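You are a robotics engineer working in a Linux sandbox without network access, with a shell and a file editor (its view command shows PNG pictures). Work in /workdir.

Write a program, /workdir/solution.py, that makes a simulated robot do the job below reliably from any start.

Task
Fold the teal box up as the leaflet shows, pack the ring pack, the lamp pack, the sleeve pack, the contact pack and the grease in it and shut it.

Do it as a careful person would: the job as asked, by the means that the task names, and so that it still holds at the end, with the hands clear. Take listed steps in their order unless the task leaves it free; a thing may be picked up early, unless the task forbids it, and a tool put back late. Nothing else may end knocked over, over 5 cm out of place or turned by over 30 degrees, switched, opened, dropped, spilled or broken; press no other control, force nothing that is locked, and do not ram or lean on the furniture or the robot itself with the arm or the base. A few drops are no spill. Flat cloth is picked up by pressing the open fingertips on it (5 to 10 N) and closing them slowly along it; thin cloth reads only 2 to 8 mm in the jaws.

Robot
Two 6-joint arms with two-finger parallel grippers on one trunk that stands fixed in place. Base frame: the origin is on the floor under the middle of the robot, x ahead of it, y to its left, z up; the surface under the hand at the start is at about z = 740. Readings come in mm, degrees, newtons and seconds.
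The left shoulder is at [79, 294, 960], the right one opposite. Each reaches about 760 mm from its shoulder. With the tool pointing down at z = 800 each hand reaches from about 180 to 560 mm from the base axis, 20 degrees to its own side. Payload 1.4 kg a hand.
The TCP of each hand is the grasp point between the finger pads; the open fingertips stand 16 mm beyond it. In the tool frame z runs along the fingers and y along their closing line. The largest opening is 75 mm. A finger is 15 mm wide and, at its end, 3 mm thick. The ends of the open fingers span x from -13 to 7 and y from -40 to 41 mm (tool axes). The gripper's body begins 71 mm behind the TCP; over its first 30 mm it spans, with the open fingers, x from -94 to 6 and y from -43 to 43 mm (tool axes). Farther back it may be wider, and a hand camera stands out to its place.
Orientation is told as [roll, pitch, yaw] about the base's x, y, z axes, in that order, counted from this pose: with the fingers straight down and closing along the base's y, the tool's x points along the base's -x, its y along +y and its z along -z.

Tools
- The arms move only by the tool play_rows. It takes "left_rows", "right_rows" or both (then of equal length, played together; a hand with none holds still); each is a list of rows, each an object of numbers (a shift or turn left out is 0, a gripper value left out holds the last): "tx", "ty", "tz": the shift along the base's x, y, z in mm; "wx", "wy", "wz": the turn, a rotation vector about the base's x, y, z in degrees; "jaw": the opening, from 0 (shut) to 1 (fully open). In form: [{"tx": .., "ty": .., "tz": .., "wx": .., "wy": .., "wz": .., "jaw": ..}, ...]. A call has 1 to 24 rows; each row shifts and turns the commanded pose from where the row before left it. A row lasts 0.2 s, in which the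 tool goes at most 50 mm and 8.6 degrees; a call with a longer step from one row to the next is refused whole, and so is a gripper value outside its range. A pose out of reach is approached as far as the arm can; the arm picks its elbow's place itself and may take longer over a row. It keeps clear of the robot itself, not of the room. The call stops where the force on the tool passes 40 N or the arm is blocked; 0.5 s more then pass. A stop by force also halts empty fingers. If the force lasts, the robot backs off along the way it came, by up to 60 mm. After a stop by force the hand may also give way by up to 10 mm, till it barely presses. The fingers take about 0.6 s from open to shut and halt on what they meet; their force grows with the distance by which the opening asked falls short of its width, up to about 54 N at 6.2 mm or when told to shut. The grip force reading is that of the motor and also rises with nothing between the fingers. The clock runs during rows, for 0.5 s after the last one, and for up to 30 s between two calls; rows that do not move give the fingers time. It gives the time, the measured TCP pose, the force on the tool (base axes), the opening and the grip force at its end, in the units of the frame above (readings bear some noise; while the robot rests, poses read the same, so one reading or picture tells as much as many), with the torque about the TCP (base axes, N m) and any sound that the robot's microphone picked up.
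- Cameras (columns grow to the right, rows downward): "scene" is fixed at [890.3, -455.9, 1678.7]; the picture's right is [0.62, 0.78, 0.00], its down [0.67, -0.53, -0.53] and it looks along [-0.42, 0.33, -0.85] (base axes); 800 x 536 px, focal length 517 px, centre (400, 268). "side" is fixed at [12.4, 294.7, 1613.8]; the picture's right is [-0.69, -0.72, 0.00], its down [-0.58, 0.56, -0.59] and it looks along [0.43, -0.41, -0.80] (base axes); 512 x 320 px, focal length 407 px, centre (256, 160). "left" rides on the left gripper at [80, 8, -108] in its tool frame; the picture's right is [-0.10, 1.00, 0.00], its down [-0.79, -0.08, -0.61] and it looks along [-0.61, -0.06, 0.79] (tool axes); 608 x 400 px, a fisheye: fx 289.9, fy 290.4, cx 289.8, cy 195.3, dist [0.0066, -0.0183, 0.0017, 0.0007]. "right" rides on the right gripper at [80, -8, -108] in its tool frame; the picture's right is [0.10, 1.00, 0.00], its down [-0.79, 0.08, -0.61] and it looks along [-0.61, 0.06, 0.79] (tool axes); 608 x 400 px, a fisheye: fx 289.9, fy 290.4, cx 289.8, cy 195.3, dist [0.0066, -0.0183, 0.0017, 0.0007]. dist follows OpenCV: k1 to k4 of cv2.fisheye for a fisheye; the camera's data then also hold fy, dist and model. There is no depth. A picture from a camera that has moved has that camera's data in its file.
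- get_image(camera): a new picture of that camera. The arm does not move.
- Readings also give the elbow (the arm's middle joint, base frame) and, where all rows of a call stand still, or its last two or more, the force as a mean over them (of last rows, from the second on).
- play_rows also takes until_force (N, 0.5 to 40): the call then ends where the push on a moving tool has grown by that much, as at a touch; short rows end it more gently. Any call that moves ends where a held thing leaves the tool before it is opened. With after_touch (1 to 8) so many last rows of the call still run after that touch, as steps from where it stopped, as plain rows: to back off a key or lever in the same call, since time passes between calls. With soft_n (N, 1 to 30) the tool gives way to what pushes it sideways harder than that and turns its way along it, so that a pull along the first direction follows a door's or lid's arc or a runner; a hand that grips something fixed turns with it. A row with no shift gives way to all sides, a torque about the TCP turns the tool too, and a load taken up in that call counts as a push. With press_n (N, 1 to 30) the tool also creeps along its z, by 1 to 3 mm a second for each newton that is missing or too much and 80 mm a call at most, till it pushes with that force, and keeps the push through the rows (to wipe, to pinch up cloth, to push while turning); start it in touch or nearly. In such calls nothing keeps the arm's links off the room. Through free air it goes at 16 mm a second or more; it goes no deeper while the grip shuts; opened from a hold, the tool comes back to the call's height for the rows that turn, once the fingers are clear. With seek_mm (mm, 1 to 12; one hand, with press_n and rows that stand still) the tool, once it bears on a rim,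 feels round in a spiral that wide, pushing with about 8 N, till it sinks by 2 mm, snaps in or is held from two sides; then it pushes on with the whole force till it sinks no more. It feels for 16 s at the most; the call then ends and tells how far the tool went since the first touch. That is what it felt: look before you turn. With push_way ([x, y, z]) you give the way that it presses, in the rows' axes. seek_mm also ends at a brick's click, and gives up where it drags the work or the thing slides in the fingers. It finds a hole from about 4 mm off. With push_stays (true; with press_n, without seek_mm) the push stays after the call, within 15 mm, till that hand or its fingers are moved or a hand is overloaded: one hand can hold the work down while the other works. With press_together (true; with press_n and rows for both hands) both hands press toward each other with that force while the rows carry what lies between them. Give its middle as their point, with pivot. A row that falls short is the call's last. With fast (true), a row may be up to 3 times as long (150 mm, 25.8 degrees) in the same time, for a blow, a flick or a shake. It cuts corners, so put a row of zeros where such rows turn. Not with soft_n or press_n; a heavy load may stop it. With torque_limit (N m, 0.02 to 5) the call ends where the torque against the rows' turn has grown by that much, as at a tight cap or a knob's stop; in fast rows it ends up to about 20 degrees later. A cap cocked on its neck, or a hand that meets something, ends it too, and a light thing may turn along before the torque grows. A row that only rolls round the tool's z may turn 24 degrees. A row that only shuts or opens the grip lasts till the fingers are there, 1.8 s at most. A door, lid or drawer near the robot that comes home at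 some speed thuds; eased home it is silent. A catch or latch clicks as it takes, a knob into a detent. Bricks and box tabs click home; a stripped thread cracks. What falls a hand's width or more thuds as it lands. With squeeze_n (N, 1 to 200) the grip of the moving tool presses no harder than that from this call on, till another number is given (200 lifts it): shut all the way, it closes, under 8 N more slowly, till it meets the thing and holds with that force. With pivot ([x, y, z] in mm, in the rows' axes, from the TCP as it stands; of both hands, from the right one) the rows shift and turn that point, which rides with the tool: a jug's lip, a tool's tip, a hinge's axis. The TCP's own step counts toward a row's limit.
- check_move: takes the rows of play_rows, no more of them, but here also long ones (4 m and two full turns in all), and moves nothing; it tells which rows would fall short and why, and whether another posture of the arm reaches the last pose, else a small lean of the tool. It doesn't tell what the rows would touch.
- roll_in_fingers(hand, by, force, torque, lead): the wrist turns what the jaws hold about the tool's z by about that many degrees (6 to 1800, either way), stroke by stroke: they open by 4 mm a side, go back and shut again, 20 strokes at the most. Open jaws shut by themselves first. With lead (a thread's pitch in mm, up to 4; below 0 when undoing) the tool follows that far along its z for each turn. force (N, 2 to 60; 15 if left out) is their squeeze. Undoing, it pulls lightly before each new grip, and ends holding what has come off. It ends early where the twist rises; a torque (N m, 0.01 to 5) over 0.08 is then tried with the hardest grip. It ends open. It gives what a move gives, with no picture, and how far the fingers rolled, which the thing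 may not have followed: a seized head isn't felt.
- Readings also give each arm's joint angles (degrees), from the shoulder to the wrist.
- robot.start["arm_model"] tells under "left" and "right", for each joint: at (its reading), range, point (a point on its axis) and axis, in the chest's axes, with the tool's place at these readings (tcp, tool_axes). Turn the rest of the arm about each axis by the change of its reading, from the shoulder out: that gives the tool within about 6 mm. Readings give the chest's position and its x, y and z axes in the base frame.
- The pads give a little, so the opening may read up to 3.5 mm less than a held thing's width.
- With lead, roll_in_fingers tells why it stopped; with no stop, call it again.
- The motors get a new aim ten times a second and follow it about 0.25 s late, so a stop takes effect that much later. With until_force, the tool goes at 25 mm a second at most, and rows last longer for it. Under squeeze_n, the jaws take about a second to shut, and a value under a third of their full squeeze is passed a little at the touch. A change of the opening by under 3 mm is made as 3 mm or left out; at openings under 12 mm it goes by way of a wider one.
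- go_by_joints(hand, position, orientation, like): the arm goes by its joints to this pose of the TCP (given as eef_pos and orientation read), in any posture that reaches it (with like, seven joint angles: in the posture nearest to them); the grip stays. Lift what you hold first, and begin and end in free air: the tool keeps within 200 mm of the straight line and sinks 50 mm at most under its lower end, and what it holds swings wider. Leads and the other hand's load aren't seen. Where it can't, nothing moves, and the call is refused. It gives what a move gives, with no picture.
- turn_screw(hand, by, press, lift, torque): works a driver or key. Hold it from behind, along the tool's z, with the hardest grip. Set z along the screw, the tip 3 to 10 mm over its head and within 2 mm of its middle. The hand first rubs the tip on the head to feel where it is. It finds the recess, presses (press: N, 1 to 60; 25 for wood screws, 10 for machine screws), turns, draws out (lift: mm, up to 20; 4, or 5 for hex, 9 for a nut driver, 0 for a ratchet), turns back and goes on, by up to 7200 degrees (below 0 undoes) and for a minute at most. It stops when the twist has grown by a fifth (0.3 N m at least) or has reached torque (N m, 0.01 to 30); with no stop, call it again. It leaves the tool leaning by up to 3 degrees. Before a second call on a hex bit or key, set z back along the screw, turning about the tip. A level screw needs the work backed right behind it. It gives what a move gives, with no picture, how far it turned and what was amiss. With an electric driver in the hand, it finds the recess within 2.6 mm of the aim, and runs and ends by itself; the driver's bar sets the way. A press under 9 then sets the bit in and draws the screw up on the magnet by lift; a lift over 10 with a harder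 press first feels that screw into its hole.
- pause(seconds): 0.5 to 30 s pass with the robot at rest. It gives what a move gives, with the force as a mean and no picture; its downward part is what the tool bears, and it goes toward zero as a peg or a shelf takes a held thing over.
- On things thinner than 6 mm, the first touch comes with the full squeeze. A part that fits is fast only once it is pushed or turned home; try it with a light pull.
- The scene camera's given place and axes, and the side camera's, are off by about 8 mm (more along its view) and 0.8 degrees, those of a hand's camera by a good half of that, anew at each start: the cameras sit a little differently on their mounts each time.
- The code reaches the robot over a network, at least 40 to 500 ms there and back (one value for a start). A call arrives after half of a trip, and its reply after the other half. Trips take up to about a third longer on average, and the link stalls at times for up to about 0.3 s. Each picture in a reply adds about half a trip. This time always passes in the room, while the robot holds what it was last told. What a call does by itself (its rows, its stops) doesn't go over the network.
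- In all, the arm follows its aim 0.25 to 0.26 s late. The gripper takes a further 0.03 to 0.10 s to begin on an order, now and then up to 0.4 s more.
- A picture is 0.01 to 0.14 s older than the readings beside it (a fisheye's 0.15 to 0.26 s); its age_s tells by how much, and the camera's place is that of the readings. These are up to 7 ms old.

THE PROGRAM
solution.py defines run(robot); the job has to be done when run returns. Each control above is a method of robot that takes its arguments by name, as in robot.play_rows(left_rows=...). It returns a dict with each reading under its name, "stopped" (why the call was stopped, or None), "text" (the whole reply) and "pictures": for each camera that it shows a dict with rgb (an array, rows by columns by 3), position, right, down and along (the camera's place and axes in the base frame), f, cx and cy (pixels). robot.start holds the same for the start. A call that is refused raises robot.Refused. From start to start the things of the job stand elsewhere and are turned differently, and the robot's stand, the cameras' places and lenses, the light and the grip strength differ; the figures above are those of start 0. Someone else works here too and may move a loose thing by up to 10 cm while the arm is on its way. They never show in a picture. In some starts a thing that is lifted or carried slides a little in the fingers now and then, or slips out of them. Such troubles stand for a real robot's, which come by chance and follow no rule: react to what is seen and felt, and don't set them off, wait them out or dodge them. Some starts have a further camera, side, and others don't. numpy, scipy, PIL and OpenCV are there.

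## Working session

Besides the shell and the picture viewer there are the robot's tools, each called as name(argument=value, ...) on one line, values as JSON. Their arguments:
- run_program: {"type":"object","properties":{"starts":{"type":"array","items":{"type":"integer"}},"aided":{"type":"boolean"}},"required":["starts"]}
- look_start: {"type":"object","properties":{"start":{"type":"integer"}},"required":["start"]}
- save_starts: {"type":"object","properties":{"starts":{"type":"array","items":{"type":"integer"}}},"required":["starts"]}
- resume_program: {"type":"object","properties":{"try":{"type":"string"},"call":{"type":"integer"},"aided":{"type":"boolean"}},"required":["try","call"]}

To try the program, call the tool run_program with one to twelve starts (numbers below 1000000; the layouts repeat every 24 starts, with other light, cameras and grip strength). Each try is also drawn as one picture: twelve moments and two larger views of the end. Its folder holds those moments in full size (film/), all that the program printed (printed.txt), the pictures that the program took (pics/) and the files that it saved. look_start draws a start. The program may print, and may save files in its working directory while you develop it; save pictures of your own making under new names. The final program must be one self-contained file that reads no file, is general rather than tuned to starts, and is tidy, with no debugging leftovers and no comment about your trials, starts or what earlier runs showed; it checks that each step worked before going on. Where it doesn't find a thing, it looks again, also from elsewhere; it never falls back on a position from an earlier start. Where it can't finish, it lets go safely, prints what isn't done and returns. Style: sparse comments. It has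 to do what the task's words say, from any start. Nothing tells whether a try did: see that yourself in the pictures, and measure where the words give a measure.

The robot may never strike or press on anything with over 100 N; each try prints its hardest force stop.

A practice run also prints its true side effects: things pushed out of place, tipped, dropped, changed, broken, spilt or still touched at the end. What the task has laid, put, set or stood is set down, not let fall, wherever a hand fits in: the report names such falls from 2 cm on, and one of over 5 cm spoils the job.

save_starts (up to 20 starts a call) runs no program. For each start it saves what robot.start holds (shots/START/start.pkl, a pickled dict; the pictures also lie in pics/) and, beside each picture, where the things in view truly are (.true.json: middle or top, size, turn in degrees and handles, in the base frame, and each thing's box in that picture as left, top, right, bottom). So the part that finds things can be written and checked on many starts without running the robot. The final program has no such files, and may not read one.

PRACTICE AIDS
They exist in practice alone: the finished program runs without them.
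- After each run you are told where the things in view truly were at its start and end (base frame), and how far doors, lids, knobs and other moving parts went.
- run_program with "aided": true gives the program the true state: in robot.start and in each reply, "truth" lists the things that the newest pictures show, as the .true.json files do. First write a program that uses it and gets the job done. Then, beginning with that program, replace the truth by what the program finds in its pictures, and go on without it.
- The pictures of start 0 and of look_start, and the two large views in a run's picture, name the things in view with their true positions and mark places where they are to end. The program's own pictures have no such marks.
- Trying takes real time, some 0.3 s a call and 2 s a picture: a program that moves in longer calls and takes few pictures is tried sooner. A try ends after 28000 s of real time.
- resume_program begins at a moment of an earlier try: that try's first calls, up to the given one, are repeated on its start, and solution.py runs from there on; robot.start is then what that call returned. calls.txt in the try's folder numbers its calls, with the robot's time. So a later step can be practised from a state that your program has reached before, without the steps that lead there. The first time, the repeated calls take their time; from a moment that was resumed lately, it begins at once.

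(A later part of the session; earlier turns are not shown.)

run_program(starts=[0,1,3,4,9,11,17,18,19,20,22,23], aided=true)

```text
start 0: the program ran to its end; ended at 1016 s after 480 calls; force stops 0; side effects: kit sleeves was dropped, not set down; sleeve pack was let fall 7 cm into its place; picture: runs/077_start0/film.png
truly, at the start (base frame, mm): teal box middle [464.0, -137.0, 741.0], turned -149.0 degrees; ring pack middle [296.0, 226.0, 750.0], turned 136.0 degrees; teal box inside top [465.0, -139.0, 743.0], turned -149.0 degrees; lamp pack middle [571.0, 108.0, 751.0], turned -140.0 degrees; sleeve pack middle [414.0, 221.0, 750.0], turned -38.0 degrees; contact pack middle [291.0, 35.0, 749.0], turned 37.0 degrees; grease middle [317.0, 124.0, 750.0], turned 35.0 degrees; teal box right front ear middle [297.0, -107.0, 741.0], turned to -0.0 degrees (shut 90.0, open 0.0); teal box right side middle [355.0, -204.0, 741.0], turned to 0.0 degrees (shut 90.0, open 0.0); teal box front wall middle [406.0, -40.0, 741.0], turned to -0.0 degrees (shut 90.0, open 0.0); teal box wall top middle [391.0, -15.0, 741.0], turned to -0.0 degrees (shut 90.0, open 0.0); teal box inner wall middle [376.0, 10.0, 741.0], turned to -0.0 degrees (shut 90.0, open 0.0); green patch plug middle [369.0, 333.0, 745.0], turned -78.0 degrees; green patch lead middle [252.0, 367.0, 743.0]; teal box right back ear middle [413.0, -300.0, 741.0], turned to 0.0 degrees (shut 90.0, open 0.0); teal box left front ear middle [516.0, 25.0, 741.0], turned to -0.0 degrees (shut 90.0, open 0.0)
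truly, at the end (base frame, mm): teal box middle [320.0, 220.0, 741.0], turned -160.0 degrees; ring pack middle [384.0, 208.0, 753.0], turned 110.0 degrees; teal box inside top [321.0, 218.0, 743.0], turned -160.0 degrees; lamp pack middle [318.0, 232.0, 754.0], turned 111.0 degrees; sleeve pack middle [365.0, 270.0, 753.0], turned -69.0 degrees; contact pack middle [259.0, 218.0, 752.0], turned 111.0 degrees; grease middle [292.0, 167.0, 753.0], turned 162.0 degrees; teal box wall top middle [291.0, 298.0, 795.0], turned to 81.0 degrees (shut 90.0, open 0.0); teal box inner wall middle [293.0, 295.0, 770.0], turned to 98.2 degrees (shut 90.0, open 0.0); teal box left front ear middle [359.0, 323.0, 768.0], turned to 89.6 degrees (shut 90.0, open 0.0); teal box front wall middle [290.0, 301.0, 768.0], turned to 89.5 degrees (shut 90.0, open 0.0); teal box left side middle [416.0, 256.0, 768.0], turned to 89.1 degrees (shut 90.0, open 0.0); teal box right front ear middle [223.0, 273.0, 769.0], turned to 89.6 degrees (shut 90.0, open 0.0); green patch plug middle [367.0, 341.0, 745.0], turned -72.0 degrees; teal box left lid wing middle [455.0, 128.0, 860.0], turned to 98.9 degrees (shut 90.0, open 0.0); green patch lead middle [252.0, 368.0, 743.0]
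truly, parts that move: teal box right front ear turns from 90 (shut) to 0 (open) degrees: -0 at the start, -23.1 to 139 on the way, 89.6 at the end; teal box right side turns from 90 (shut) to 0 (open) degrees: 0 at the start, 0 to 146.2 on the way, 88.9 at the end; teal box front wall turns from 90 (shut) to 0 (open) degrees: -0 at the start, -0.3 to 90.5 on the way, 89.5 at the end; teal box wall top turns from 90 (shut) to 0 (open) degrees: -0 at the start, -0.3 to 94.2 on the way, 81 at the end; teal box inner wall turns from 90 (shut) to 0 (open) degrees: -0 at the start, -0.1 to 109.5 on the way, 98.2 at the end; teal box right back ear turns from 90 (shut) to 0 (open) degrees: 0 at the start, -21.8 to 172 on the way, 94.2 at the end; teal box left front ear turns from 90 (shut) to 0 (open) degrees: -0 at the start, -2.7 to 119.8 on the way, 89.6 at the end; teal box back wall turns from 90 (shut) to 0 (open) degrees: -0 at the start, -7.9 to 90.6 on the way, 35.8 at the end

start 1: the program ran to its end; ended at 320 s after 162 calls; force stops 0; side effects: none; picture: runs/077_start1/film.png
truly, at the start (base frame, mm): teal box middle [492.0, -326.0, 741.0], turned -158.0 degrees; ring pack middle [490.0, 82.0, 750.0], turned -93.0 degrees; teal box inside top [493.0, -327.0, 743.0], turned -158.0 degrees; lamp pack middle [319.0, -60.0, 751.0], turned 20.0 degrees; sleeve pack middle [294.0, -198.0, 750.0], turned 125.0 degrees; contact pack middle [575.0, -65.0, 749.0], turned 103.0 degrees; grease middle [383.0, 18.0, 750.0], turned 76.0 degrees; blue patch plug middle [351.0, 425.0, 746.0], turned -78.0 degrees; blue patch lead middle [255.0, 347.0, 743.0]; teal box right front ear middle [331.0, -271.0, 741.0], turned to -0.0 degrees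 (shut 90.0, open 0.0); purple patch plug middle [340.0, 470.0, 746.0], turned -78.0 degrees; blue patch plug middle [374.0, 314.0, 746.0], turned -78.0 degrees; teal box right side middle [374.0, -375.0, 741.0], turned to 0.0 degrees (shut 90.0, open 0.0); green patch plug middle [382.0, 268.0, 745.0], turned -78.0 degrees; teal box front wall middle [449.0, -221.0, 741.0], turned to -0.0 degrees (shut 90.0, open 0.0); teal box wall top middle [438.0, -193.0, 741.0], turned to -0.0 degrees (shut 90.0, open 0.0)
truly, at the end (base frame, mm): teal box middle [492.0, -326.0, 741.0], turned -158.0 degrees; ring pack middle [321.0, 197.0, 750.0], turned 168.0 degrees; teal box inside top [493.0, -327.0, 743.0], turned -158.0 degrees; lamp pack middle [322.0, 361.0, 751.0], turned -166.0 degrees; sleeve pack middle [294.0, -198.0, 750.0], turned 125.0 degrees; contact pack middle [401.0, 216.0, 749.0], turned 164.0 degrees; grease middle [252.0, 91.0, 751.0], turned -72.0 degrees; blue patch plug middle [374.0, 314.0, 746.0], turned -78.0 degrees; teal box right front ear middle [331.0, -271.0, 741.0], turned to -0.0 degrees (shut 90.0, open 0.0); green patch plug middle [382.0, 268.0, 745.0], turned -78.0 degrees; teal box right side middle [374.0, -375.0, 741.0], turned to 0.0 degrees (shut 90.0, open 0.0); blue patch lead middle [255.0, 347.0, 743.0]; green patch lead middle [287.0, 191.0, 743.0]; blue patch plug middle [351.0, 425.0, 746.0], turned -78.0 degrees; teal box front wall middle [449.0, -221.0, 741.0], turned to -0.0 degrees (shut 90.0, open 0.0); teal box wall top middle [438.0, -193.0, 741.0], turned to -0.0 degrees (shut 90.0, open 0.0)
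truly, parts that move: teal box right front ear turns from 90 (shut) to 0 (open) degrees: -0 at the start, -0 to -0 on the way, -0 at the end; teal box right side turns from 90 (shut) to 0 (open) degrees: 0 at the start, 0 to 0 on the way, 0 at the end; teal box front wall turns from 90 (shut) to 0 (open) degrees: -0 at the start, -0 to -0 on the way, -0 at the end; teal box wall top turns from 90 (shut) to 0 (open) degrees: -0 at the start, -0 to -0 on the way, -0 at the end; teal box right back ear turns from 90 (shut) to 0 (open) degrees: 0 at the start, 0 to 0 on the way, 0 at the end; teal box back wall turns from 90 (shut) to 0 (open) degrees: -0 at the start, -0 to -0 on the way, -0 at the end; teal box right lid wing turns from 90 (shut) to 0 (open) degrees: 0 at the start, 0 to 0 on the way, 0 at the end; teal box lid turns from 90 (shut) to 0 (open) degrees: 0 at the start, 0 to 0 on the way, 0 at the end

start 3: the program ran to its end; ended at 798 s after 408 calls; force stops 0; side effects: none; picture: runs/077_start3/film.png
truly, at the start (base frame, mm): teal box middle [510.0, -198.0, 741.0], turned 171.0 degrees; ring pack middle [358.0, 11.0, 750.0], turned 146.0 degrees; teal box inside top [510.0, -199.0, 743.0], turned 171.0 degrees; lamp pack middle [629.0, 75.0, 751.0], turned 150.0 degrees; sleeve pack middle [364.0, 187.0, 750.0], turned 18.0 degrees; contact pack middle [528.0, 150.0, 749.0], turned 20.0 degrees; grease middle [388.0, 98.0, 750.0], turned -79.0 degrees; teal box right front ear middle [403.0, -66.0, 741.0], turned to -0.0 degrees (shut 90.0, open 0.0); teal box right side middle [384.0, -177.0, 741.0], turned to 0.0 degrees (shut 90.0, open 0.0); green patch lead middle [323.0, 367.0, 743.0]; green patch plug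 middle [440.0, 333.0, 745.0], turned -78.0 degrees; teal box right back ear middle [366.0, -288.0, 741.0], turned to 0.0 degrees (shut 90.0, open 0.0); teal box front wall middle [529.0, -86.0, 741.0], turned to -0.0 degrees (shut 90.0, open 0.0); teal box inner wall middle [539.0, -28.0, 741.0], turned to -0.0 degrees (shut 90.0, open 0.0); teal box wall top middle [534.0, -57.0, 741.0], turned to -0.0 degrees (shut 90.0, open 0.0); green patch plug middle [417.0, 445.0, 745.0], turned -78.0 degrees
truly, at the end (base frame, mm): teal box middle [414.0, -28.0, 741.0], turned -148.0 degrees; ring pack middle [475.0, -33.0, 753.0], turned 121.0 degrees; lamp pack middle [399.0, -4.0, 754.0], turned 122.0 degrees; sleeve pack middle [444.0, 34.0, 753.0], turned -57.0 degrees; contact pack middle [348.0, -29.0, 752.0], turned -58.0 degrees; grease middle [397.0, -82.0, 754.0], turned 66.0 degrees; green patch lead middle [323.0, 367.0, 743.0]; green patch plug middle [440.0, 333.0, 745.0], turned -78.0 degrees; teal box right back ear middle [396.0, -135.0, 768.0], turned to 92.3 degrees (shut 90.0, open 0.0); green patch plug middle [417.0, 445.0, 745.0], turned -78.0 degrees; teal box right lid wing middle [336.0, -80.0, 773.0], turned to 98.0 degrees (shut 90.0, open 0.0); teal box right side middle [328.0, -81.0, 768.0], turned to 89.7 degrees (shut 90.0, open 0.0); blue patch plug middle [410.0, 490.0, 746.0], turned -78.0 degrees; teal box back wall middle [460.0, -102.0, 768.0], turned to 87.9 degrees (shut 90.0, open 0.0); teal box left front ear middle [432.0, 81.0, 768.0], turned to 89.6 degrees (shut 90.0, open 0.0); teal box wall top middle [371.0, 43.0, 795.0], turned to 77.3 degrees (shut 90.0, open 0.0)
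truly, parts that move: teal box right front ear turns from 90 (shut) to 0 (open) degrees: -0 at the start, -21.2 to 139.9 on the way, 89.6 at the end; teal box right side turns from 90 (shut) to 0 (open) degrees: 0 at the start, -0.1 to 145.3 on the way, 89.7 at the end; teal box right back ear turns from 90 (shut) to 0 (open) degrees: 0 at the start, -19.8 to 172 on the way, 92.3 at the end; teal box front wall turns from 90 (shut) to 0 (open) degrees: -0 at the start, -0.2 to 90.5 on the way, 89.6 at the end; teal box inner wall turns from 90 (shut) to 0 (open) degrees: -0 at the start, -0 to 109.9 on the way, 101.8 at the end; teal box wall top turns from 90 (shut) to 0 (open) degrees: -0 at the start, -0.1 to 93.2 on the way, 77.3 at the end; teal box right lid wing turns from 90 (shut) to 0 (open) degrees: 0 at the start, 0 to 172 on the way, 98 at the end; teal box back wall turns from 90 (shut) to 0 (open) degrees: -0 at the start, -2.7 to 90.3 on the way, 87.9 at the end

start 4: the program ran to its end; ended at 855 s after 391 calls; force stops 0; side effects: none; picture: runs/077_start4/film.png
truly, at the start (base frame, mm): teal box middle [544.0, -224.0, 741.0], turned 170.0 degrees; ring pack middle [470.0, 199.0, 750.0], turned -7.0 degrees; teal box inside top [544.0, -226.0, 743.0], turned 170.0 degrees; lamp pack middle [321.0, 186.0, 751.0], turned -155.0 degrees; sleeve pack middle [352.0, 17.0, 750.0], turned -120.0 degrees; contact pack middle [481.0, 57.0, 749.0], turned 138.0 degrees; grease middle [588.0, 247.0, 750.0], turned 46.0 degrees; blue patch lead middle [290.0, 524.0, 743.0]; green patch lead middle [323.0, 367.0, 743.0]; blue patch plug middle [410.0, 490.0, 746.0], turned -78.0 degrees; green patch plug middle [417.0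, 445.0, 745.0], turned -78.0 degrees; teal box right side middle [418.0, -201.0, 741.0], turned to 0.0 degrees (shut 90.0, open 0.0); blue patch plug middle [387.0, 602.0, 746.0], turned -78.0 degrees; teal box right front ear middle [438.0, -90.0, 741.0], turned to -0.0 degrees (shut 90.0, open 0.0); teal box right back ear middle [398.0, -312.0, 741.0], turned to 0.0 degrees (shut 90.0, open 0.0); purple patch plug middle [376.0, 647.0, 746.0], turned -78.0 degrees
truly, at the end (base frame, mm): teal box middle [413.0, -25.0, 741.0], turned -151.0 degrees; ring pack middle [475.0, -34.0, 753.0], turned -61.0 degrees; teal box inside top [413.0, -26.0, 743.0], turned -151.0 degrees; lamp pack middle [394.0, 3.0, 754.0], turned 119.0 degrees; sleeve pack middle [447.0, 33.0, 753.0], turned 120.0 degrees; contact pack middle [349.0, -27.0, 752.0], turned 119.0 degrees; grease middle [395.0, -84.0, 754.0], turned -35.0 degrees; green patch lead middle [323.0, 367.0, 743.0]; green patch plug middle [440.0, 333.0, 745.0], turned -78.0 degrees; teal box right back ear middle [389.0, -131.0, 768.0], turned to 92.0 degrees (shut 90.0, open 0.0); green patch plug middle [417.0, 445.0, 745.0], turned -78.0 degrees; teal box right lid wing middle [332.0, -73.0, 773.0], turned to 97.9 degrees (shut 90.0, open 0.0); teal box right side middle [323.0, -74.0, 768.0], turned to 89.6 degrees (shut 90.0, open 0.0); blue patch plug middle [410.0, 490.0, 746.0], turned -78.0 degrees; teal box back wall middle [455.0, -101.0, 768.0], turned to 87.9 degrees (shut 90.0, open 0.0); teal box wall top middle [372.0, 49.0, 795.0], turned to 74.0 degrees (shut 90.0, open 0.0)
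truly, parts that move: teal box right side turns from 90 (shut) to 0 (open) degrees: 0 at the start, -0.1 to 147.4 on the way, 89.6 at the end; teal box right front ear turns from 90 (shut) to 0 (open) degrees: -0 at the start, -26.3 to 139.5 on the way, 89.6 at the end; teal box right back ear turns from 90 (shut) to 0 (open) degrees: 0 at the start, -25.8 to 172 on the way, 92 at the end; teal box right lid wing turns from 90 (shut) to 0 (open) degrees: 0 at the start, 0 to 172 on the way, 97.9 at the end; teal box back wall turns from 90 (shut) to 0 (open) degrees: -0 at the start, -2.7 to 90.6 on the way, 87.9 at the end; teal box lid turns from 90 (shut) to 0 (open) degrees: 0 at the start, 0 to 93 on the way, 93 at the end; teal box lid flap turns from 90 (shut) to 0 (open) degrees: 0 at the start, 0 to 133.3 on the way, 86.9 at the end; teal box left back ear turns from 90 (shut) to 0 (open) degrees: 0 at the start, -2.7 to 172 on the way, 94.5 at the end

start 9: the program ran to its end; ended at 676 s after 381 calls; force stops 0; side effects: none; picture: runs/077_start9/film.png
truly, at the start (base frame, mm): teal box middle [460.0, -162.0, 741.0], turned 168.0 degrees; ring pack middle [521.0, 155.0, 750.0], turned 33.0 degrees; teal box inside top [459.0, -164.0, 743.0], turned 168.0 degrees; lamp pack middle [466.0, 255.0, 751.0], turned -99.0 degrees; sleeve pack middle [315.0, 63.0, 750.0], turned -1.0 degrees; contact pack middle [351.0, 165.0, 749.0], turned -94.0 degrees; grease middle [385.0, 310.0, 750.0], turned 112.0 degrees; green patch plug middle [369.0, 404.0, 745.0], turned -78.0 degrees; teal box right side middle [334.0, -136.0, 741.0], turned to 0.0 degrees (shut 90.0, open 0.0); teal box right front ear middle [357.0, -26.0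, 741.0], turned to -0.0 degrees (shut 90.0, open 0.0); green patch lead middle [252.0, 438.0, 743.0]; teal box right back ear middle [312.0, -246.0, 741.0], turned to 0.0 degrees (shut 90.0, open 0.0); teal box front wall middle [483.0, -51.0, 741.0], turned to -0.0 degrees (shut 90.0, open 0.0); teal box wall top middle [489.0, -22.0, 741.0], turned to -0.0 degrees (shut 90.0, open 0.0); teal box inner wall middle [495.0, 7.0, 741.0], turned to -0.0 degrees (shut 90.0, open 0.0); green patch plug middle [346.0, 516.0, 745.0], turned -78.0 degrees
truly, at the end (base frame, mm): teal box middle [408.0, -30.0, 741.0], turned -150.0 degrees; teal box inside top [409.0, -32.0, 743.0], turned -150.0 degrees; lamp pack middle [391.0, -3.0, 754.0], turned 122.0 degrees; sleeve pack middle [438.0, 28.0, 753.0], turned -59.0 degrees; grease middle [391.0, -87.0, 754.0], turned -48.0 degrees; green patch plug middle [369.0, 404.0, 745.0], turned -78.0 degrees; teal box right back ear middle [387.0, -138.0, 768.0], turned to 91.9 degrees (shut 90.0, open 0.0); green patch lead middle [252.0, 438.0, 743.0]; teal box right lid wing middle [329.0, -81.0, 773.0], turned to 98.8 degrees (shut 90.0, open 0.0); teal box right side middle [320.0, -81.0, 768.0], turned to 89.8 degrees (shut 90.0, open 0.0); teal box back wall middle [452.0, -106.0, 768.0], turned to 87.9 degrees (shut 90.0, open 0.0); green patch plug middle [346.0, 516.0, 745.0], turned -78.0 degrees; teal box left front ear middle [429.0, 78.0, 768.0], turned to 89.6 degrees (shut 90.0, open 0.0); teal box wall top middle [366.0, 42.0, 795.0], turned to 78.0 degrees (shut 90.0, open 0.0); teal box lid middle [412.0, -36.0, 794.0], turned to 92.7 degrees (shut 90.0, open 0.0); teal box front wall middle [365.0, 45.0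, 768.0], turned to 89.6 degrees (shut 90.0, open 0.0)
truly, parts that move: teal box right side turns from 90 (shut) to 0 (open) degrees: 0 at the start, -0.1 to 148.4 on the way, 89.8 at the end; teal box right front ear turns from 90 (shut) to 0 (open) degrees: -0 at the start, -28.2 to 140.1 on the way, 89.6 at the end; teal box right back ear turns from 90 (shut) to 0 (open) degrees: 0 at the start, -27.9 to 172 on the way, 91.9 at the end; teal box front wall turns from 90 (shut) to 0 (open) degrees: -0 at the start, -0.2 to 90.5 on the way, 89.6 at the end; teal box wall top turns from 90 (shut) to 0 (open) degrees: -0 at the start, -0.2 to 93.4 on the way, 78 at the end; teal box inner wall turns from 90 (shut) to 0 (open) degrees: -0 at the start, -0.4 to 110 on the way, 101 at the end; teal box right lid wing turns from 90 (shut) to 0 (open) degrees: 0 at the start, 0 to 172 on the way, 98.8 at the end; teal box back wall turns from 90 (shut) to 0 (open) degrees: -0 at the start, -2.8 to 88.2 on the way, 87.9 at the end

start 11: the program ran to its end; ended at 805 s after 457 calls; force stops 0; side effects: none; picture: runs/077_start11/film.png
truly, at the start (base frame, mm): teal box middle [504.0, -308.0, 741.0], turned -163.0 degrees; ring pack middle [553.0, -11.0, 750.0], turned -147.0 degrees; teal box inside top [504.0, -310.0, 743.0], turned -163.0 degrees; lamp pack middle [378.0, -38.0, 751.0], turned 123.0 degrees; sleeve pack middle [326.0, -107.0, 750.0], turned 137.0 degrees; contact pack middle [335.0, 88.0, 749.0], turned 24.0 degrees; grease middle [475.0, 40.0, 750.0], turned 5.0 degrees; teal box right front ear middle [348.0, -237.0, 741.0], turned to -0.0 degrees (shut 90.0, open 0.0); teal box wall top middle [462.0,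 -171.0, 741.0], turned to -0.0 degrees (shut 90.0, open 0.0); teal box inner wall middle [453.0, -143.0, 741.0], turned to -0.0 degrees (shut 90.0, open 0.0); teal box front wall middle [471.0, -200.0, 741.0], turned to -0.0 degrees (shut 90.0, open 0.0); teal box right side middle [381.0, -345.0, 741.0], turned to 0.0 degrees (shut 90.0, open 0.0); green patch lead middle [287.0, 261.0, 743.0]; green patch plug middle [405.0, 227.0, 745.0], turned -78.0 degrees; teal box left front ear middle [593.0, -163.0, 741.0], turned to -0.0 degrees (shut 90.0, open 0.0); teal box right back ear middle [414.0, -453.0, 741.0], turned to 0.0 degrees (shut 90.0, open 0.0)
truly, at the end (base frame, mm): teal box middle [402.0, -29.0, 741.0], turned -152.0 degrees; ring pack middle [464.0, -35.0, 753.0], turned 119.0 degrees; teal box inside top [403.0, -31.0, 743.0], turned -152.0 degrees; lamp pack middle [387.0, 2.0, 754.0], turned 118.0 degrees; contact pack middle [337.0, -22.0, 752.0], turned -62.0 degrees; grease middle [382.0, -80.0, 754.0], turned 151.0 degrees; green patch plug middle [382.0, 339.0, 745.0], turned -78.0 degrees; green patch lead middle [287.0, 261.0, 743.0]; blue patch plug middle [374.0, 384.0, 746.0], turned -78.0 degrees; green patch plug middle [405.0, 227.0, 745.0], turned -78.0 degrees; teal box right back ear middle [377.0, -136.0, 768.0], turned to 91.9 degrees (shut 90.0, open 0.0); blue patch lead middle [255.0, 418.0, 743.0]; blue patch plug middle [351.0, 496.0, 746.0], turned -78.0 degrees; teal box right lid wing middle [322.0, -77.0, 772.0], turned to 99.2 degrees (shut 90.0, open 0.0); teal box back wall middle [444.0, -107.0, 768.0], turned to 87.9 degrees (shut 90.0, open 0.0); teal box right side middle [313.0, -77.0, 768.0], turned to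 89.6 degrees (shut 90.0, open 0.0)
truly, parts that move: teal box right front ear turns from 90 (shut) to 0 (open) degrees: -0 at the start, -27.8 to 134.1 on the way, 89.6 at the end; teal box wall top turns from 90 (shut) to 0 (open) degrees: -0 at the start, -0.2 to 90.3 on the way, 79.2 at the end; teal box inner wall turns from 90 (shut) to 0 (open) degrees: -0 at the start, -0 to 110.3 on the way, 99.8 at the end; teal box front wall turns from 90 (shut) to 0 (open) degrees: -0 at the start, -0.2 to 90.5 on the way, 89.6 at the end; teal box right side turns from 90 (shut) to 0 (open) degrees: 0 at the start, -0.1 to 147.8 on the way, 89.6 at the end; teal box left front ear turns from 90 (shut) to 0 (open) degrees: -0 at the start, -4 to 116.4 on the way, 89.6 at the end; teal box right back ear turns from 90 (shut) to 0 (open) degrees: 0 at the start, -26.9 to 172 on the way, 91.9 at the end; teal box right lid wing turns from 90 (shut) to 0 (open) degrees: 0 at the start, 0 to 172 on the way, 99.2 at the end

start 17: the program ran to its end; ended at 868 s after 464 calls; force stops 0; side effects: none; picture: runs/077_start17/film.png
truly, at the start (base frame, mm): teal box middle [562.0, -289.0, 741.0], turned 170.0 degrees; ring pack middle [604.0, 41.0, 750.0], turned 50.0 degrees; teal box inside top [561.0, -291.0, 743.0], turned 170.0 degrees; lamp pack middle [318.0, -111.0, 751.0], turned -146.0 degrees; sleeve pack middle [528.0, 67.0, 750.0], turned -143.0 degrees; contact pack middle [410.0, -40.0, 749.0], turned -86.0 degrees; grease middle [426.0, 112.0, 750.0], turned 102.0 degrees; teal box right side middle [435.0, -267.0, 741.0], turned to 0.0 degrees (shut 90.0, open 0.0); blue patch lead middle [255.0, 418.0, 743.0]; teal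 box right front ear middle [454.0, -157.0, 741.0], turned to -0.0 degrees (shut 90.0, open 0.0); blue patch plug middle [351.0, 496.0, 746.0], turned -78.0 degrees; blue patch plug middle [374.0, 384.0, 746.0], turned -78.0 degrees; purple patch plug middle [341.0, 541.0, 746.0], turned -78.0 degrees; green patch plug middle [382.0, 339.0, 745.0], turned -78.0 degrees; teal box right back ear middle [417.0, -378.0, 741.0], turned to 0.0 degrees (shut 90.0, open 0.0); green patch lead middle [287.0, 261.0, 743.0]
truly, at the end (base frame, mm): teal box middle [402.0, -34.0, 741.0], turned -151.0 degrees; ring pack middle [463.0, -41.0, 753.0], turned -59.0 degrees; teal box inside top [403.0, -36.0, 743.0], turned -151.0 degrees; lamp pack middle [386.0, -9.0, 754.0], turned 119.0 degrees; sleeve pack middle [435.0, 19.0, 753.0], turned 115.0 degrees; contact pack middle [335.0, -32.0, 752.0], turned -61.0 degrees; grease middle [381.0, -92.0, 754.0], turned -59.0 degrees; green patch lead middle [287.0, 261.0, 743.0]; green patch plug middle [382.0, 339.0, 745.0], turned -78.0 degrees; blue patch plug middle [374.0, 384.0, 746.0], turned -78.0 degrees; green patch plug middle [405.0, 227.0, 745.0], turned -78.0 degrees; teal box right back ear middle [379.0, -141.0, 768.0], turned to 92.4 degrees (shut 90.0, open 0.0); blue patch lead middle [255.0, 418.0, 743.0]; teal box right lid wing middle [322.0, -83.0, 774.0], turned to 98.6 degrees (shut 90.0, open 0.0); teal box right side middle [313.0, -83.0, 768.0], turned to 89.6 degrees (shut 90.0, open 0.0); teal box back wall middle [445.0, -111.0, 768.0], turned to 87.9 degrees (shut 90.0, open 0.0)
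truly, parts that move: teal box right side turns from 90 (shut) to 0 (open) degrees: 0 at the start, 0 to 147.6 on the way, 89.6 at the end; teal box right front ear turns from 90 (shut) to 0 (open) degrees: -0 at the start, -26.4 to 139.7 on the way, 89.6 at the end; teal box right back ear turns from 90 (shut) to 0 (open) degrees: 0 at the start, -26.4 to 172 on the way, 92.4 at the end; teal box right lid wing turns from 90 (shut) to 0 (open) degrees: 0 at the start, 0 to 172 on the way, 98.6 at the end; teal box back wall turns from 90 (shut) to 0 (open) degrees: -0 at the start, -8.1 to 90.6 on the way, 87.9 at the end; teal box lid turns from 90 (shut) to 0 (open) degrees: 0 at the start, -1.6 to 92.4 on the way, 92.4 at the end; teal box lid flap turns from 90 (shut) to 0 (open) degrees: 0 at the start, 0 to 132.9 on the way, 87.5 at the end; teal box left back ear turns from 90 (shut) to 0 (open) degrees: 0 at the start, -3.4 to 172 on the way, 93.8 at the end

start 18: the program ran to its end; ended at 476 s after 237 calls; force stops 0; side effects: none; picture: runs/077_start18/film.png
truly, at the start (base frame, mm): teal box middle [506.0, -183.0, 741.0], turned -157.0 degrees; ring pack middle [388.0, 179.0, 750.0], turned -68.0 degrees; teal box inside top [506.0, -185.0, 743.0], turned -157.0 degrees; lamp pack middle [520.0, 99.0, 751.0], turned -173.0 degrees; sleeve pack middle [394.0, 67.0, 750.0], turned 46.0 degrees; contact pack middle [625.0, 222.0, 749.0], turned 28.0 degrees; grease middle [278.0, 76.0, 750.0], turned 1.0 degrees; teal box right front ear middle [344.0, -129.0, 741.0], turned to -0.0 degrees (shut 90.0, open 0.0); green patch plug middle [405.0, 298.0, 745.0], turned -78.0 degrees; green patch lead middle [287.0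, 332.0, 743.0]; teal box wall top middle [450.0, -51.0, 741.0], turned to -0.0 degrees (shut 90.0, open 0.0); teal box inner wall middle [439.0, -24.0, 741.0], turned to -0.0 degrees (shut 90.0, open 0.0); teal box front wall middle [462.0, -79.0, 741.0], turned to -0.0 degrees (shut 90.0, open 0.0); teal box right side middle [387.0, -233.0, 741.0], turned to 0.0 degrees (shut 90.0, open 0.0); green patch plug middle [382.0, 410.0, 745.0], turned -78.0 degrees; blue patch plug middle [374.0, 455.0, 746.0], turned -78.0 degrees
truly, at the end (base frame, mm): teal box middle [436.0, -202.0, 742.0], turned -171.0 degrees; ring pack middle [388.0, 179.0, 750.0], turned -68.0 degrees; teal box inside top [437.0, -204.0, 744.0], turned -171.0 degrees; lamp pack middle [511.0, 121.0, 751.0], turned 158.0 degrees; sleeve pack middle [526.0, 200.0, 750.0], turned -13.0 degrees; contact pack middle [625.0, 222.0, 749.0], turned 28.0 degrees; grease middle [284.0, 122.0, 751.0], turned 5.0 degrees; teal box right back ear middle [377.0, -308.0, 770.0], turned to 65.7 degrees (shut 90.0, open 0.0); teal box right side middle [335.0, -218.0, 769.0], turned to 88.4 degrees (shut 90.0, open 0.0); green patch lead middle [287.0, 332.0, 743.0]; green patch plug middle [405.0, 298.0, 745.0], turned -78.0 degrees; green patch plug middle [382.0, 410.0, 745.0], turned -78.0 degrees; teal box back wall middle [454.0, -314.0, 742.0], turned to -1.9 degrees (shut 90.0, open 0.0); teal box right front ear middle [351.0, -131.0, 769.0], turned to 89.6 degrees (shut 90.0, open 0.0); teal box right lid wing middle [356.0, -442.0, 746.0], turned to 0.1 degrees (shut 90.0, open 0.0); teal box wall top middle [423.0, -119.0, 796.0], turned to 72.6 degrees (shut 90.0, open 0.0)
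truly, parts that move: teal box right front ear turns from 90 (shut) to 0 (open) degrees: -0 at the start, -22.3 to 137.8 on the way, 89.6 at the end; teal box wall top turns from 90 (shut) to 0 (open) degrees: -0 at the start, -0.1 to 94.5 on the way, 72.6 at the end; teal box inner wall turns from 90 (shut) to 0 (open) degrees: -0 at the start, -0 to 109.8 on the way, 106.3 at the end; teal box front wall turns from 90 (shut) to 0 (open) degrees: -0 at the start, -0.3 to 90.5 on the way, 89.8 at the end; teal box right side turns from 90 (shut) to 0 (open) degrees: 0 at the start, 0 to 145.8 on the way, 88.4 at the end; teal box right back ear turns from 90 (shut) to 0 (open) degrees: 0 at the start, -21 to 125.4 on the way, 65.7 at the end; teal box back wall turns from 90 (shut) to 0 (open) degrees: -0 at the start, -2.5 to 3.6 on the way, -1.9 at the end; teal box right lid wing turns from 90 (shut) to 0 (open) degrees: 0 at the start, 0 to 0.1 on the way, 0.1 at the end

start 19: the program ran to its end; ended at 463 s after 250 calls; force stops 0; side effects: none; picture: runs/077_start19/film.png
truly, at the start (base frame, mm): teal box middle [499.0, -243.0, 741.0], turned -171.0 degrees; ring pack middle [547.0, 10.0, 750.0], turned -5.0 degrees; teal box inside top [499.0, -245.0, 743.0], turned -171.0 degrees; lamp pack middle [668.0, 81.0, 751.0], turned -96.0 degrees; sleeve pack middle [580.0, 156.0, 750.0], turned -138.0 degrees; contact pack middle [395.0, -5.0, 749.0], turned -141.0 degrees; grease middle [442.0, 129.0, 750.0], turned -89.0 degrees; blue patch plug middle [351.0, 496.0, 746.0], turned -78.0 degrees; purple patch plug middle [341.0, 541.0, 746.0], turned -78.0 degrees; blue patch plug middle [374.0, 384.0, 746.0], turned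 -78.0 degrees; blue patch lead middle [255.0, 418.0, 743.0]; teal box right front ear middle [355.0, -153.0, 741.0], turned to -0.0 degrees (shut 90.0, open 0.0); green patch plug middle [382.0, 339.0, 745.0], turned -78.0 degrees; teal box right side middle [373.0, -264.0, 741.0], turned to 0.0 degrees (shut 90.0, open 0.0); teal box wall top middle [476.0, -102.0, 741.0], turned to -0.0 degrees (shut 90.0, open 0.0); teal box front wall middle [481.0, -132.0, 741.0], turned to -0.0 degrees (shut 90.0, open 0.0)
truly, at the end (base frame, mm): teal box middle [434.0, -206.0, 742.0], turned -171.0 degrees; ring pack middle [503.0, 114.0, 750.0], turned -24.0 degrees; teal box inside top [435.0, -207.0, 743.0], turned -171.0 degrees; lamp pack middle [668.0, 81.0, 751.0], turned -96.0 degrees; sleeve pack middle [580.0, 156.0, 750.0], turned -138.0 degrees; contact pack middle [269.0, 107.0, 749.0], turned 102.0 degrees; grease middle [333.0, 165.0, 751.0], turned 165.0 degrees; teal box right back ear middle [374.0, -311.0, 770.0], turned to 66.1 degrees (shut 90.0, open 0.0); teal box right side middle [333.0, -221.0, 769.0], turned to 88.4 degrees (shut 90.0, open 0.0); green patch lead middle [287.0, 261.0, 743.0]; green patch plug middle [382.0, 339.0, 745.0], turned -78.0 degrees; blue patch plug middle [374.0, 384.0, 746.0], turned -78.0 degrees; green patch plug middle [405.0, 227.0, 745.0], turned -78.0 degrees; teal box back wall middle [451.0, -318.0, 742.0], turned to -1.2 degrees (shut 90.0, open 0.0); teal box right front ear middle [350.0, -134.0, 769.0], turned to 89.6 degrees (shut 90.0, open 0.0); blue patch lead middle [255.0, 418.0, 743.0]
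truly, parts that move: teal box right front ear turns from 90 (shut) to 0 (open) degrees: -0 at the start, -30.3 to 139.4 on the way, 89.6 at the end; teal box right side turns from 90 (shut) to 0 (open) degrees: 0 at the start, -0.1 to 148.9 on the way, 88.4 at the end; teal box wall top turns from 90 (shut) to 0 (open) degrees: -0 at the start, -0.2 to 94 on the way, 69.7 at the end; teal box front wall turns from 90 (shut) to 0 (open) degrees: -0 at the start, -0.1 to 90.5 on the way, 89.8 at the end; teal box right back ear turns from 90 (shut) to 0 (open) degrees: 0 at the start, -29.4 to 125.8 on the way, 66.1 at the end; teal box right lid wing turns from 90 (shut) to 0 (open) degrees: 0 at the start, 0 to 0.1 on the way, 0.1 at the end; teal box back wall turns from 90 (shut) to 0 (open) degrees: -0 at the start, -2.7 to 3.1 on the way, -1.2 at the end; teal box inner wall turns from 90 (shut) to 0 (open) degrees: -0 at the start, -0 to 109.5 on the way, 108.8 at the end

start 20: the program ran to its end; ended at 790 s after 433 calls; force stops 0; side effects: none; picture: runs/077_start20/film.png
truly, at the start (base frame, mm): teal box middle [555.0, -210.0, 741.0], turned 158.0 degrees; ring pack middle [700.0, 116.0, 750.0], turned 114.0 degrees; teal box inside top [554.0, -211.0, 743.0], turned 158.0 degrees; lamp pack middle [499.0, 70.0, 751.0], turned -112.0 degrees; sleeve pack middle [434.0, 150.0, 750.0], turned -106.0 degrees; contact pack middle [321.0, 166.0, 749.0], turned -148.0 degrees; grease middle [360.0, -12.0, 750.0], turned 25.0 degrees; teal box right side middle [436.0, -161.0, 741.0], turned to 0.0 degrees (shut 90.0, open 0.0); teal box right back ear middle [394.0, -266.0, 741.0], turned to 0.0 degrees (shut 90.0, open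 0.0); teal box right front ear middle [479.0, -57.0, 741.0], turned to -0.0 degrees (shut 90.0, open 0.0); blue patch lead middle [290.0, 453.0, 743.0]; teal box back wall middle [512.0, -315.0, 741.0], turned to -0.0 degrees (shut 90.0, open 0.0); teal box right lid wing middle [361.0, -373.0, 741.0], turned to 0.0 degrees (shut 90.0, open 0.0); blue patch plug middle [410.0, 420.0, 746.0], turned -78.0 degrees; blue patch plug middle [387.0, 531.0, 746.0], turned -78.0 degrees; teal box front wall middle [597.0, -105.0, 741.0], turned to -0.0 degrees (shut 90.0, open 0.0)
truly, at the end (base frame, mm): teal box middle [415.0, -24.0, 741.0], turned -149.0 degrees; ring pack middle [479.0, -32.0, 753.0], turned 121.0 degrees; teal box inside top [416.0, -25.0, 743.0], turned -149.0 degrees; sleeve pack middle [447.0, 33.0, 753.0], turned 122.0 degrees; grease middle [397.0, -80.0, 754.0], turned -106.0 degrees; green patch lead middle [323.0, 297.0, 743.0]; green patch plug middle [417.0, 374.0, 745.0], turned -78.0 degrees; green patch plug middle [440.0, 263.0, 745.0], turned -78.0 degrees; blue patch plug middle [410.0, 420.0, 746.0], turned -78.0 degrees; teal box right back ear middle [395.0, -131.0, 768.0], turned to 92.2 degrees (shut 90.0, open 0.0); blue patch lead middle [290.0, 453.0, 743.0]; teal box right lid wing middle [336.0, -75.0, 773.0], turned to 97.6 degrees (shut 90.0, open 0.0); teal box right side middle [327.0, -76.0, 768.0], turned to 89.7 degrees (shut 90.0, open 0.0); teal box back wall middle [460.0, -99.0, 768.0], turned to 87.9 degrees (shut 90.0, open 0.0); teal box wall top middle [372.0, 48.0, 795.0], turned to 79.0 degrees (shut 90.0, open 0.0); teal box left front ear middle [434.0, 85.0, 768.0], turned to 89.6 degrees (shut 90.0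, open 0.0)
truly, parts that move: teal box right side turns from 90 (shut) to 0 (open) degrees: 0 at the start, 0 to 145.6 on the way, 89.7 at the end; teal box right back ear turns from 90 (shut) to 0 (open) degrees: 0 at the start, -20.2 to 172 on the way, 92.2 at the end; teal box right front ear turns from 90 (shut) to 0 (open) degrees: -0 at the start, -21.6 to 138.7 on the way, 89.6 at the end; teal box back wall turns from 90 (shut) to 0 (open) degrees: -0 at the start, -6.5 to 90.2 on the way, 87.9 at the end; teal box right lid wing turns from 90 (shut) to 0 (open) degrees: 0 at the start, 0 to 172 on the way, 97.6 at the end; teal box front wall turns from 90 (shut) to 0 (open) degrees: -0 at the start, -0 to 90.5 on the way, 89.6 at the end; teal box lid turns from 90 (shut) to 0 (open) degrees: 0 at the start, -3.5 to 93 on the way, 93 at the end; teal box lid flap turns from 90 (shut) to 0 (open) degrees: 0 at the start, 0 to 133 on the way, 86.9 at the end

start 22: the program ran to its end; ended at 898 s after 479 calls; force stops 0; side effects: none; picture: runs/077_start22/film.png
truly, at the start (base frame, mm): teal box middle [514.0, -161.0, 741.0], turned 175.0 degrees; ring pack middle [541.0, 224.0, 750.0], turned 53.0 degrees; teal box inside top [514.0, -162.0, 743.0], turned 175.0 degrees; lamp pack middle [420.0, 229.0, 751.0], turned 116.0 degrees; sleeve pack middle [346.0, 43.0, 750.0], turned 21.0 degrees; contact pack middle [543.0, 108.0, 749.0], turned -44.0 degrees; grease middle [313.0, 160.0, 750.0], turned 113.0 degrees; teal box right front ear middle [396.0, -38.0, 741.0], turned to -0.0 degrees (shut 90.0, open 0.0); teal box right side middle [386.0, -150.0, 741.0], turned to 0.0 degrees (shut 90.0, open 0.0); teal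 box right back ear middle [377.0, -262.0, 741.0], turned to 0.0 degrees (shut 90.0, open 0.0); teal box front wall middle [523.0, -48.0, 741.0], turned to -0.0 degrees (shut 90.0, open 0.0); teal box wall top middle [526.0, -18.0, 741.0], turned to -0.0 degrees (shut 90.0, open 0.0); teal box inner wall middle [528.0, 11.0, 741.0], turned to -0.0 degrees (shut 90.0, open 0.0); teal box back wall middle [505.0, -274.0, 741.0], turned to -0.0 degrees (shut 90.0, open 0.0); green patch plug middle [405.0, 369.0, 745.0], turned -78.0 degrees; green patch lead middle [287.0, 403.0, 743.0]
truly, at the end (base frame, mm): teal box middle [308.0, 176.0, 741.0], turned -155.0 degrees; ring pack middle [372.0, 169.0, 753.0], turned -69.0 degrees; teal box inside top [309.0, 175.0, 743.0], turned -155.0 degrees; lamp pack middle [299.0, 190.0, 754.0], turned 116.0 degrees; sleeve pack middle [351.0, 229.0, 753.0], turned -68.0 degrees; contact pack middle [246.0, 166.0, 752.0], turned -65.0 degrees; grease middle [285.0, 117.0, 753.0], turned -10.0 degrees; teal box wall top middle [273.0, 252.0, 795.0], turned to 79.6 degrees (shut 90.0, open 0.0); teal box left front ear middle [339.0, 283.0, 769.0], turned to 89.6 degrees (shut 90.0, open 0.0); teal box inner wall middle [275.0, 249.0, 770.0], turned to 99.5 degrees (shut 90.0, open 0.0); teal box front wall middle [272.0, 255.0, 768.0], turned to 89.6 degrees (shut 90.0, open 0.0); teal box left side middle [401.0, 219.0, 768.0], turned to 89.0 degrees (shut 90.0, open 0.0); green patch plug middle [405.0, 369.0, 745.0], turned -78.0 degrees; green patch lead middle [287.0, 403.0, 743.0]; teal box left lid wing middle [446.0, 102.0, 861.0], turned to 98.3 degrees (shut 90.0, open 0.0); teal box left back ear middle [409.0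, 133.0, 769.0], turned to 93.4 degrees (shut 90.0, open 0.0)
truly, parts that move: teal box right front ear turns from 90 (shut) to 0 (open) degrees: -0 at the start, -26.9 to 137 on the way, 89.6 at the end; teal box right side turns from 90 (shut) to 0 (open) degrees: 0 at the start, -0.1 to 147.5 on the way, 89 at the end; teal box right back ear turns from 90 (shut) to 0 (open) degrees: 0 at the start, -25.9 to 172 on the way, 93.8 at the end; teal box front wall turns from 90 (shut) to 0 (open) degrees: -0 at the start, -0.2 to 90.5 on the way, 89.6 at the end; teal box wall top turns from 90 (shut) to 0 (open) degrees: -0 at the start, -0.2 to 93.5 on the way, 79.6 at the end; teal box inner wall turns from 90 (shut) to 0 (open) degrees: -0 at the start, -0.4 to 109.9 on the way, 99.5 at the end; teal box back wall turns from 90 (shut) to 0 (open) degrees: -0 at the start, -2.7 to 90.6 on the way, 36.5 at the end; teal box right lid wing turns from 90 (shut) to 0 (open) degrees: 0 at the start, 0 to 172 on the way, 98.7 at the end

start 23: the program ran to its end; ended at 758 s after 391 calls; force stops 0; side effects: none; picture: runs/077_start23/film.png
truly, at the start (base frame, mm): teal box middle [524.0, -259.0, 741.0], turned -159.0 degrees; ring pack middle [572.0, 129.0, 750.0], turned -44.0 degrees; teal box inside top [524.0, -260.0, 743.0], turned -159.0 degrees; lamp pack middle [429.0, 34.0, 751.0], turned -78.0 degrees; sleeve pack middle [474.0, 209.0, 750.0], turned -60.0 degrees; contact pack middle [358.0, 97.0, 749.0], turned -143.0 degrees; grease middle [261.0, 178.0, 750.0], turned -34.0 degrees; blue patch plug middle [351.0, 567.0, 746.0], turned -78.0 degrees; teal box right front ear middle [364.0, -200.0, 741.0], turned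 to -0.0 degrees (shut 90.0, open 0.0); blue patch plug middle [374.0, 455.0, 746.0], turned -78.0 degrees; purple patch plug middle [341.0, 611.0, 746.0], turned -78.0 degrees; blue patch lead middle [255.0, 489.0, 743.0]; green patch plug middle [382.0, 410.0, 745.0], turned -78.0 degrees; teal box wall top middle [472.0, -125.0, 741.0], turned to -0.0 degrees (shut 90.0, open 0.0); teal box inner wall middle [462.0, -98.0, 741.0], turned to -0.0 degrees (shut 90.0, open 0.0); teal box front wall middle [483.0, -153.0, 741.0], turned to -0.0 degrees (shut 90.0, open 0.0)
truly, at the end (base frame, mm): teal box middle [411.0, -21.0, 741.0], turned -151.0 degrees; ring pack middle [472.0, -26.0, 753.0], turned -60.0 degrees; teal box inside top [412.0, -22.0, 743.0], turned -151.0 degrees; lamp pack middle [394.0, 10.0, 754.0], turned -59.0 degrees; sleeve pack middle [441.0, 41.0, 753.0], turned -61.0 degrees; contact pack middle [346.0, -21.0, 752.0], turned 120.0 degrees; grease middle [393.0, -80.0, 754.0], turned -14.0 degrees; green patch lead middle [287.0, 332.0, 743.0]; green patch plug middle [405.0, 298.0, 745.0], turned -78.0 degrees; green patch plug middle [382.0, 410.0, 745.0], turned -78.0 degrees; teal box right back ear middle [388.0, -128.0, 768.0], turned to 92.4 degrees (shut 90.0, open 0.0); blue patch plug middle [374.0, 455.0, 746.0], turned -78.0 degrees; teal box right lid wing middle [330.0, -70.0, 773.0], turned to 97.1 degrees (shut 90.0, open 0.0); teal box right side middle [322.0, -70.0, 768.0], turned to 89.8 degrees (shut 90.0, open 0.0); blue patch lead middle [255.0, 489.0, 743.0]; teal box wall top middle [370.0, 52.0, 795.0], turned to 75.4 degrees (shut 90.0, open 0.0)
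truly, parts that move: teal box right front ear turns from 90 (shut) to 0 (open) degrees: -0 at the start, -23.7 to 135.5 on the way, 89.6 at the end; teal box wall top turns from 90 (shut) to 0 (open) degrees: -0 at the start, -0.2 to 80 on the way, 75.4 at the end; teal box inner wall turns from 90 (shut) to 0 (open) degrees: -0 at the start, -0 to 110.2 on the way, 103.5 at the end; teal box front wall turns from 90 (shut) to 0 (open) degrees: -0 at the start, -0.3 to 90.5 on the way, 89.7 at the end; teal box right side turns from 90 (shut) to 0 (open) degrees: 0 at the start, -0.1 to 146.3 on the way, 89.8 at the end; teal box right back ear turns from 90 (shut) to 0 (open) degrees: 0 at the start, -22.4 to 172 on the way, 92.4 at the end; teal box back wall turns from 90 (shut) to 0 (open) degrees: -0 at the start, -6.7 to 90.7 on the way, 90.6 at the end; teal box right lid wing turns from 90 (shut) to 0 (open) degrees: 0 at the start, 0 to 172 on the way, 97.1 at the end
```

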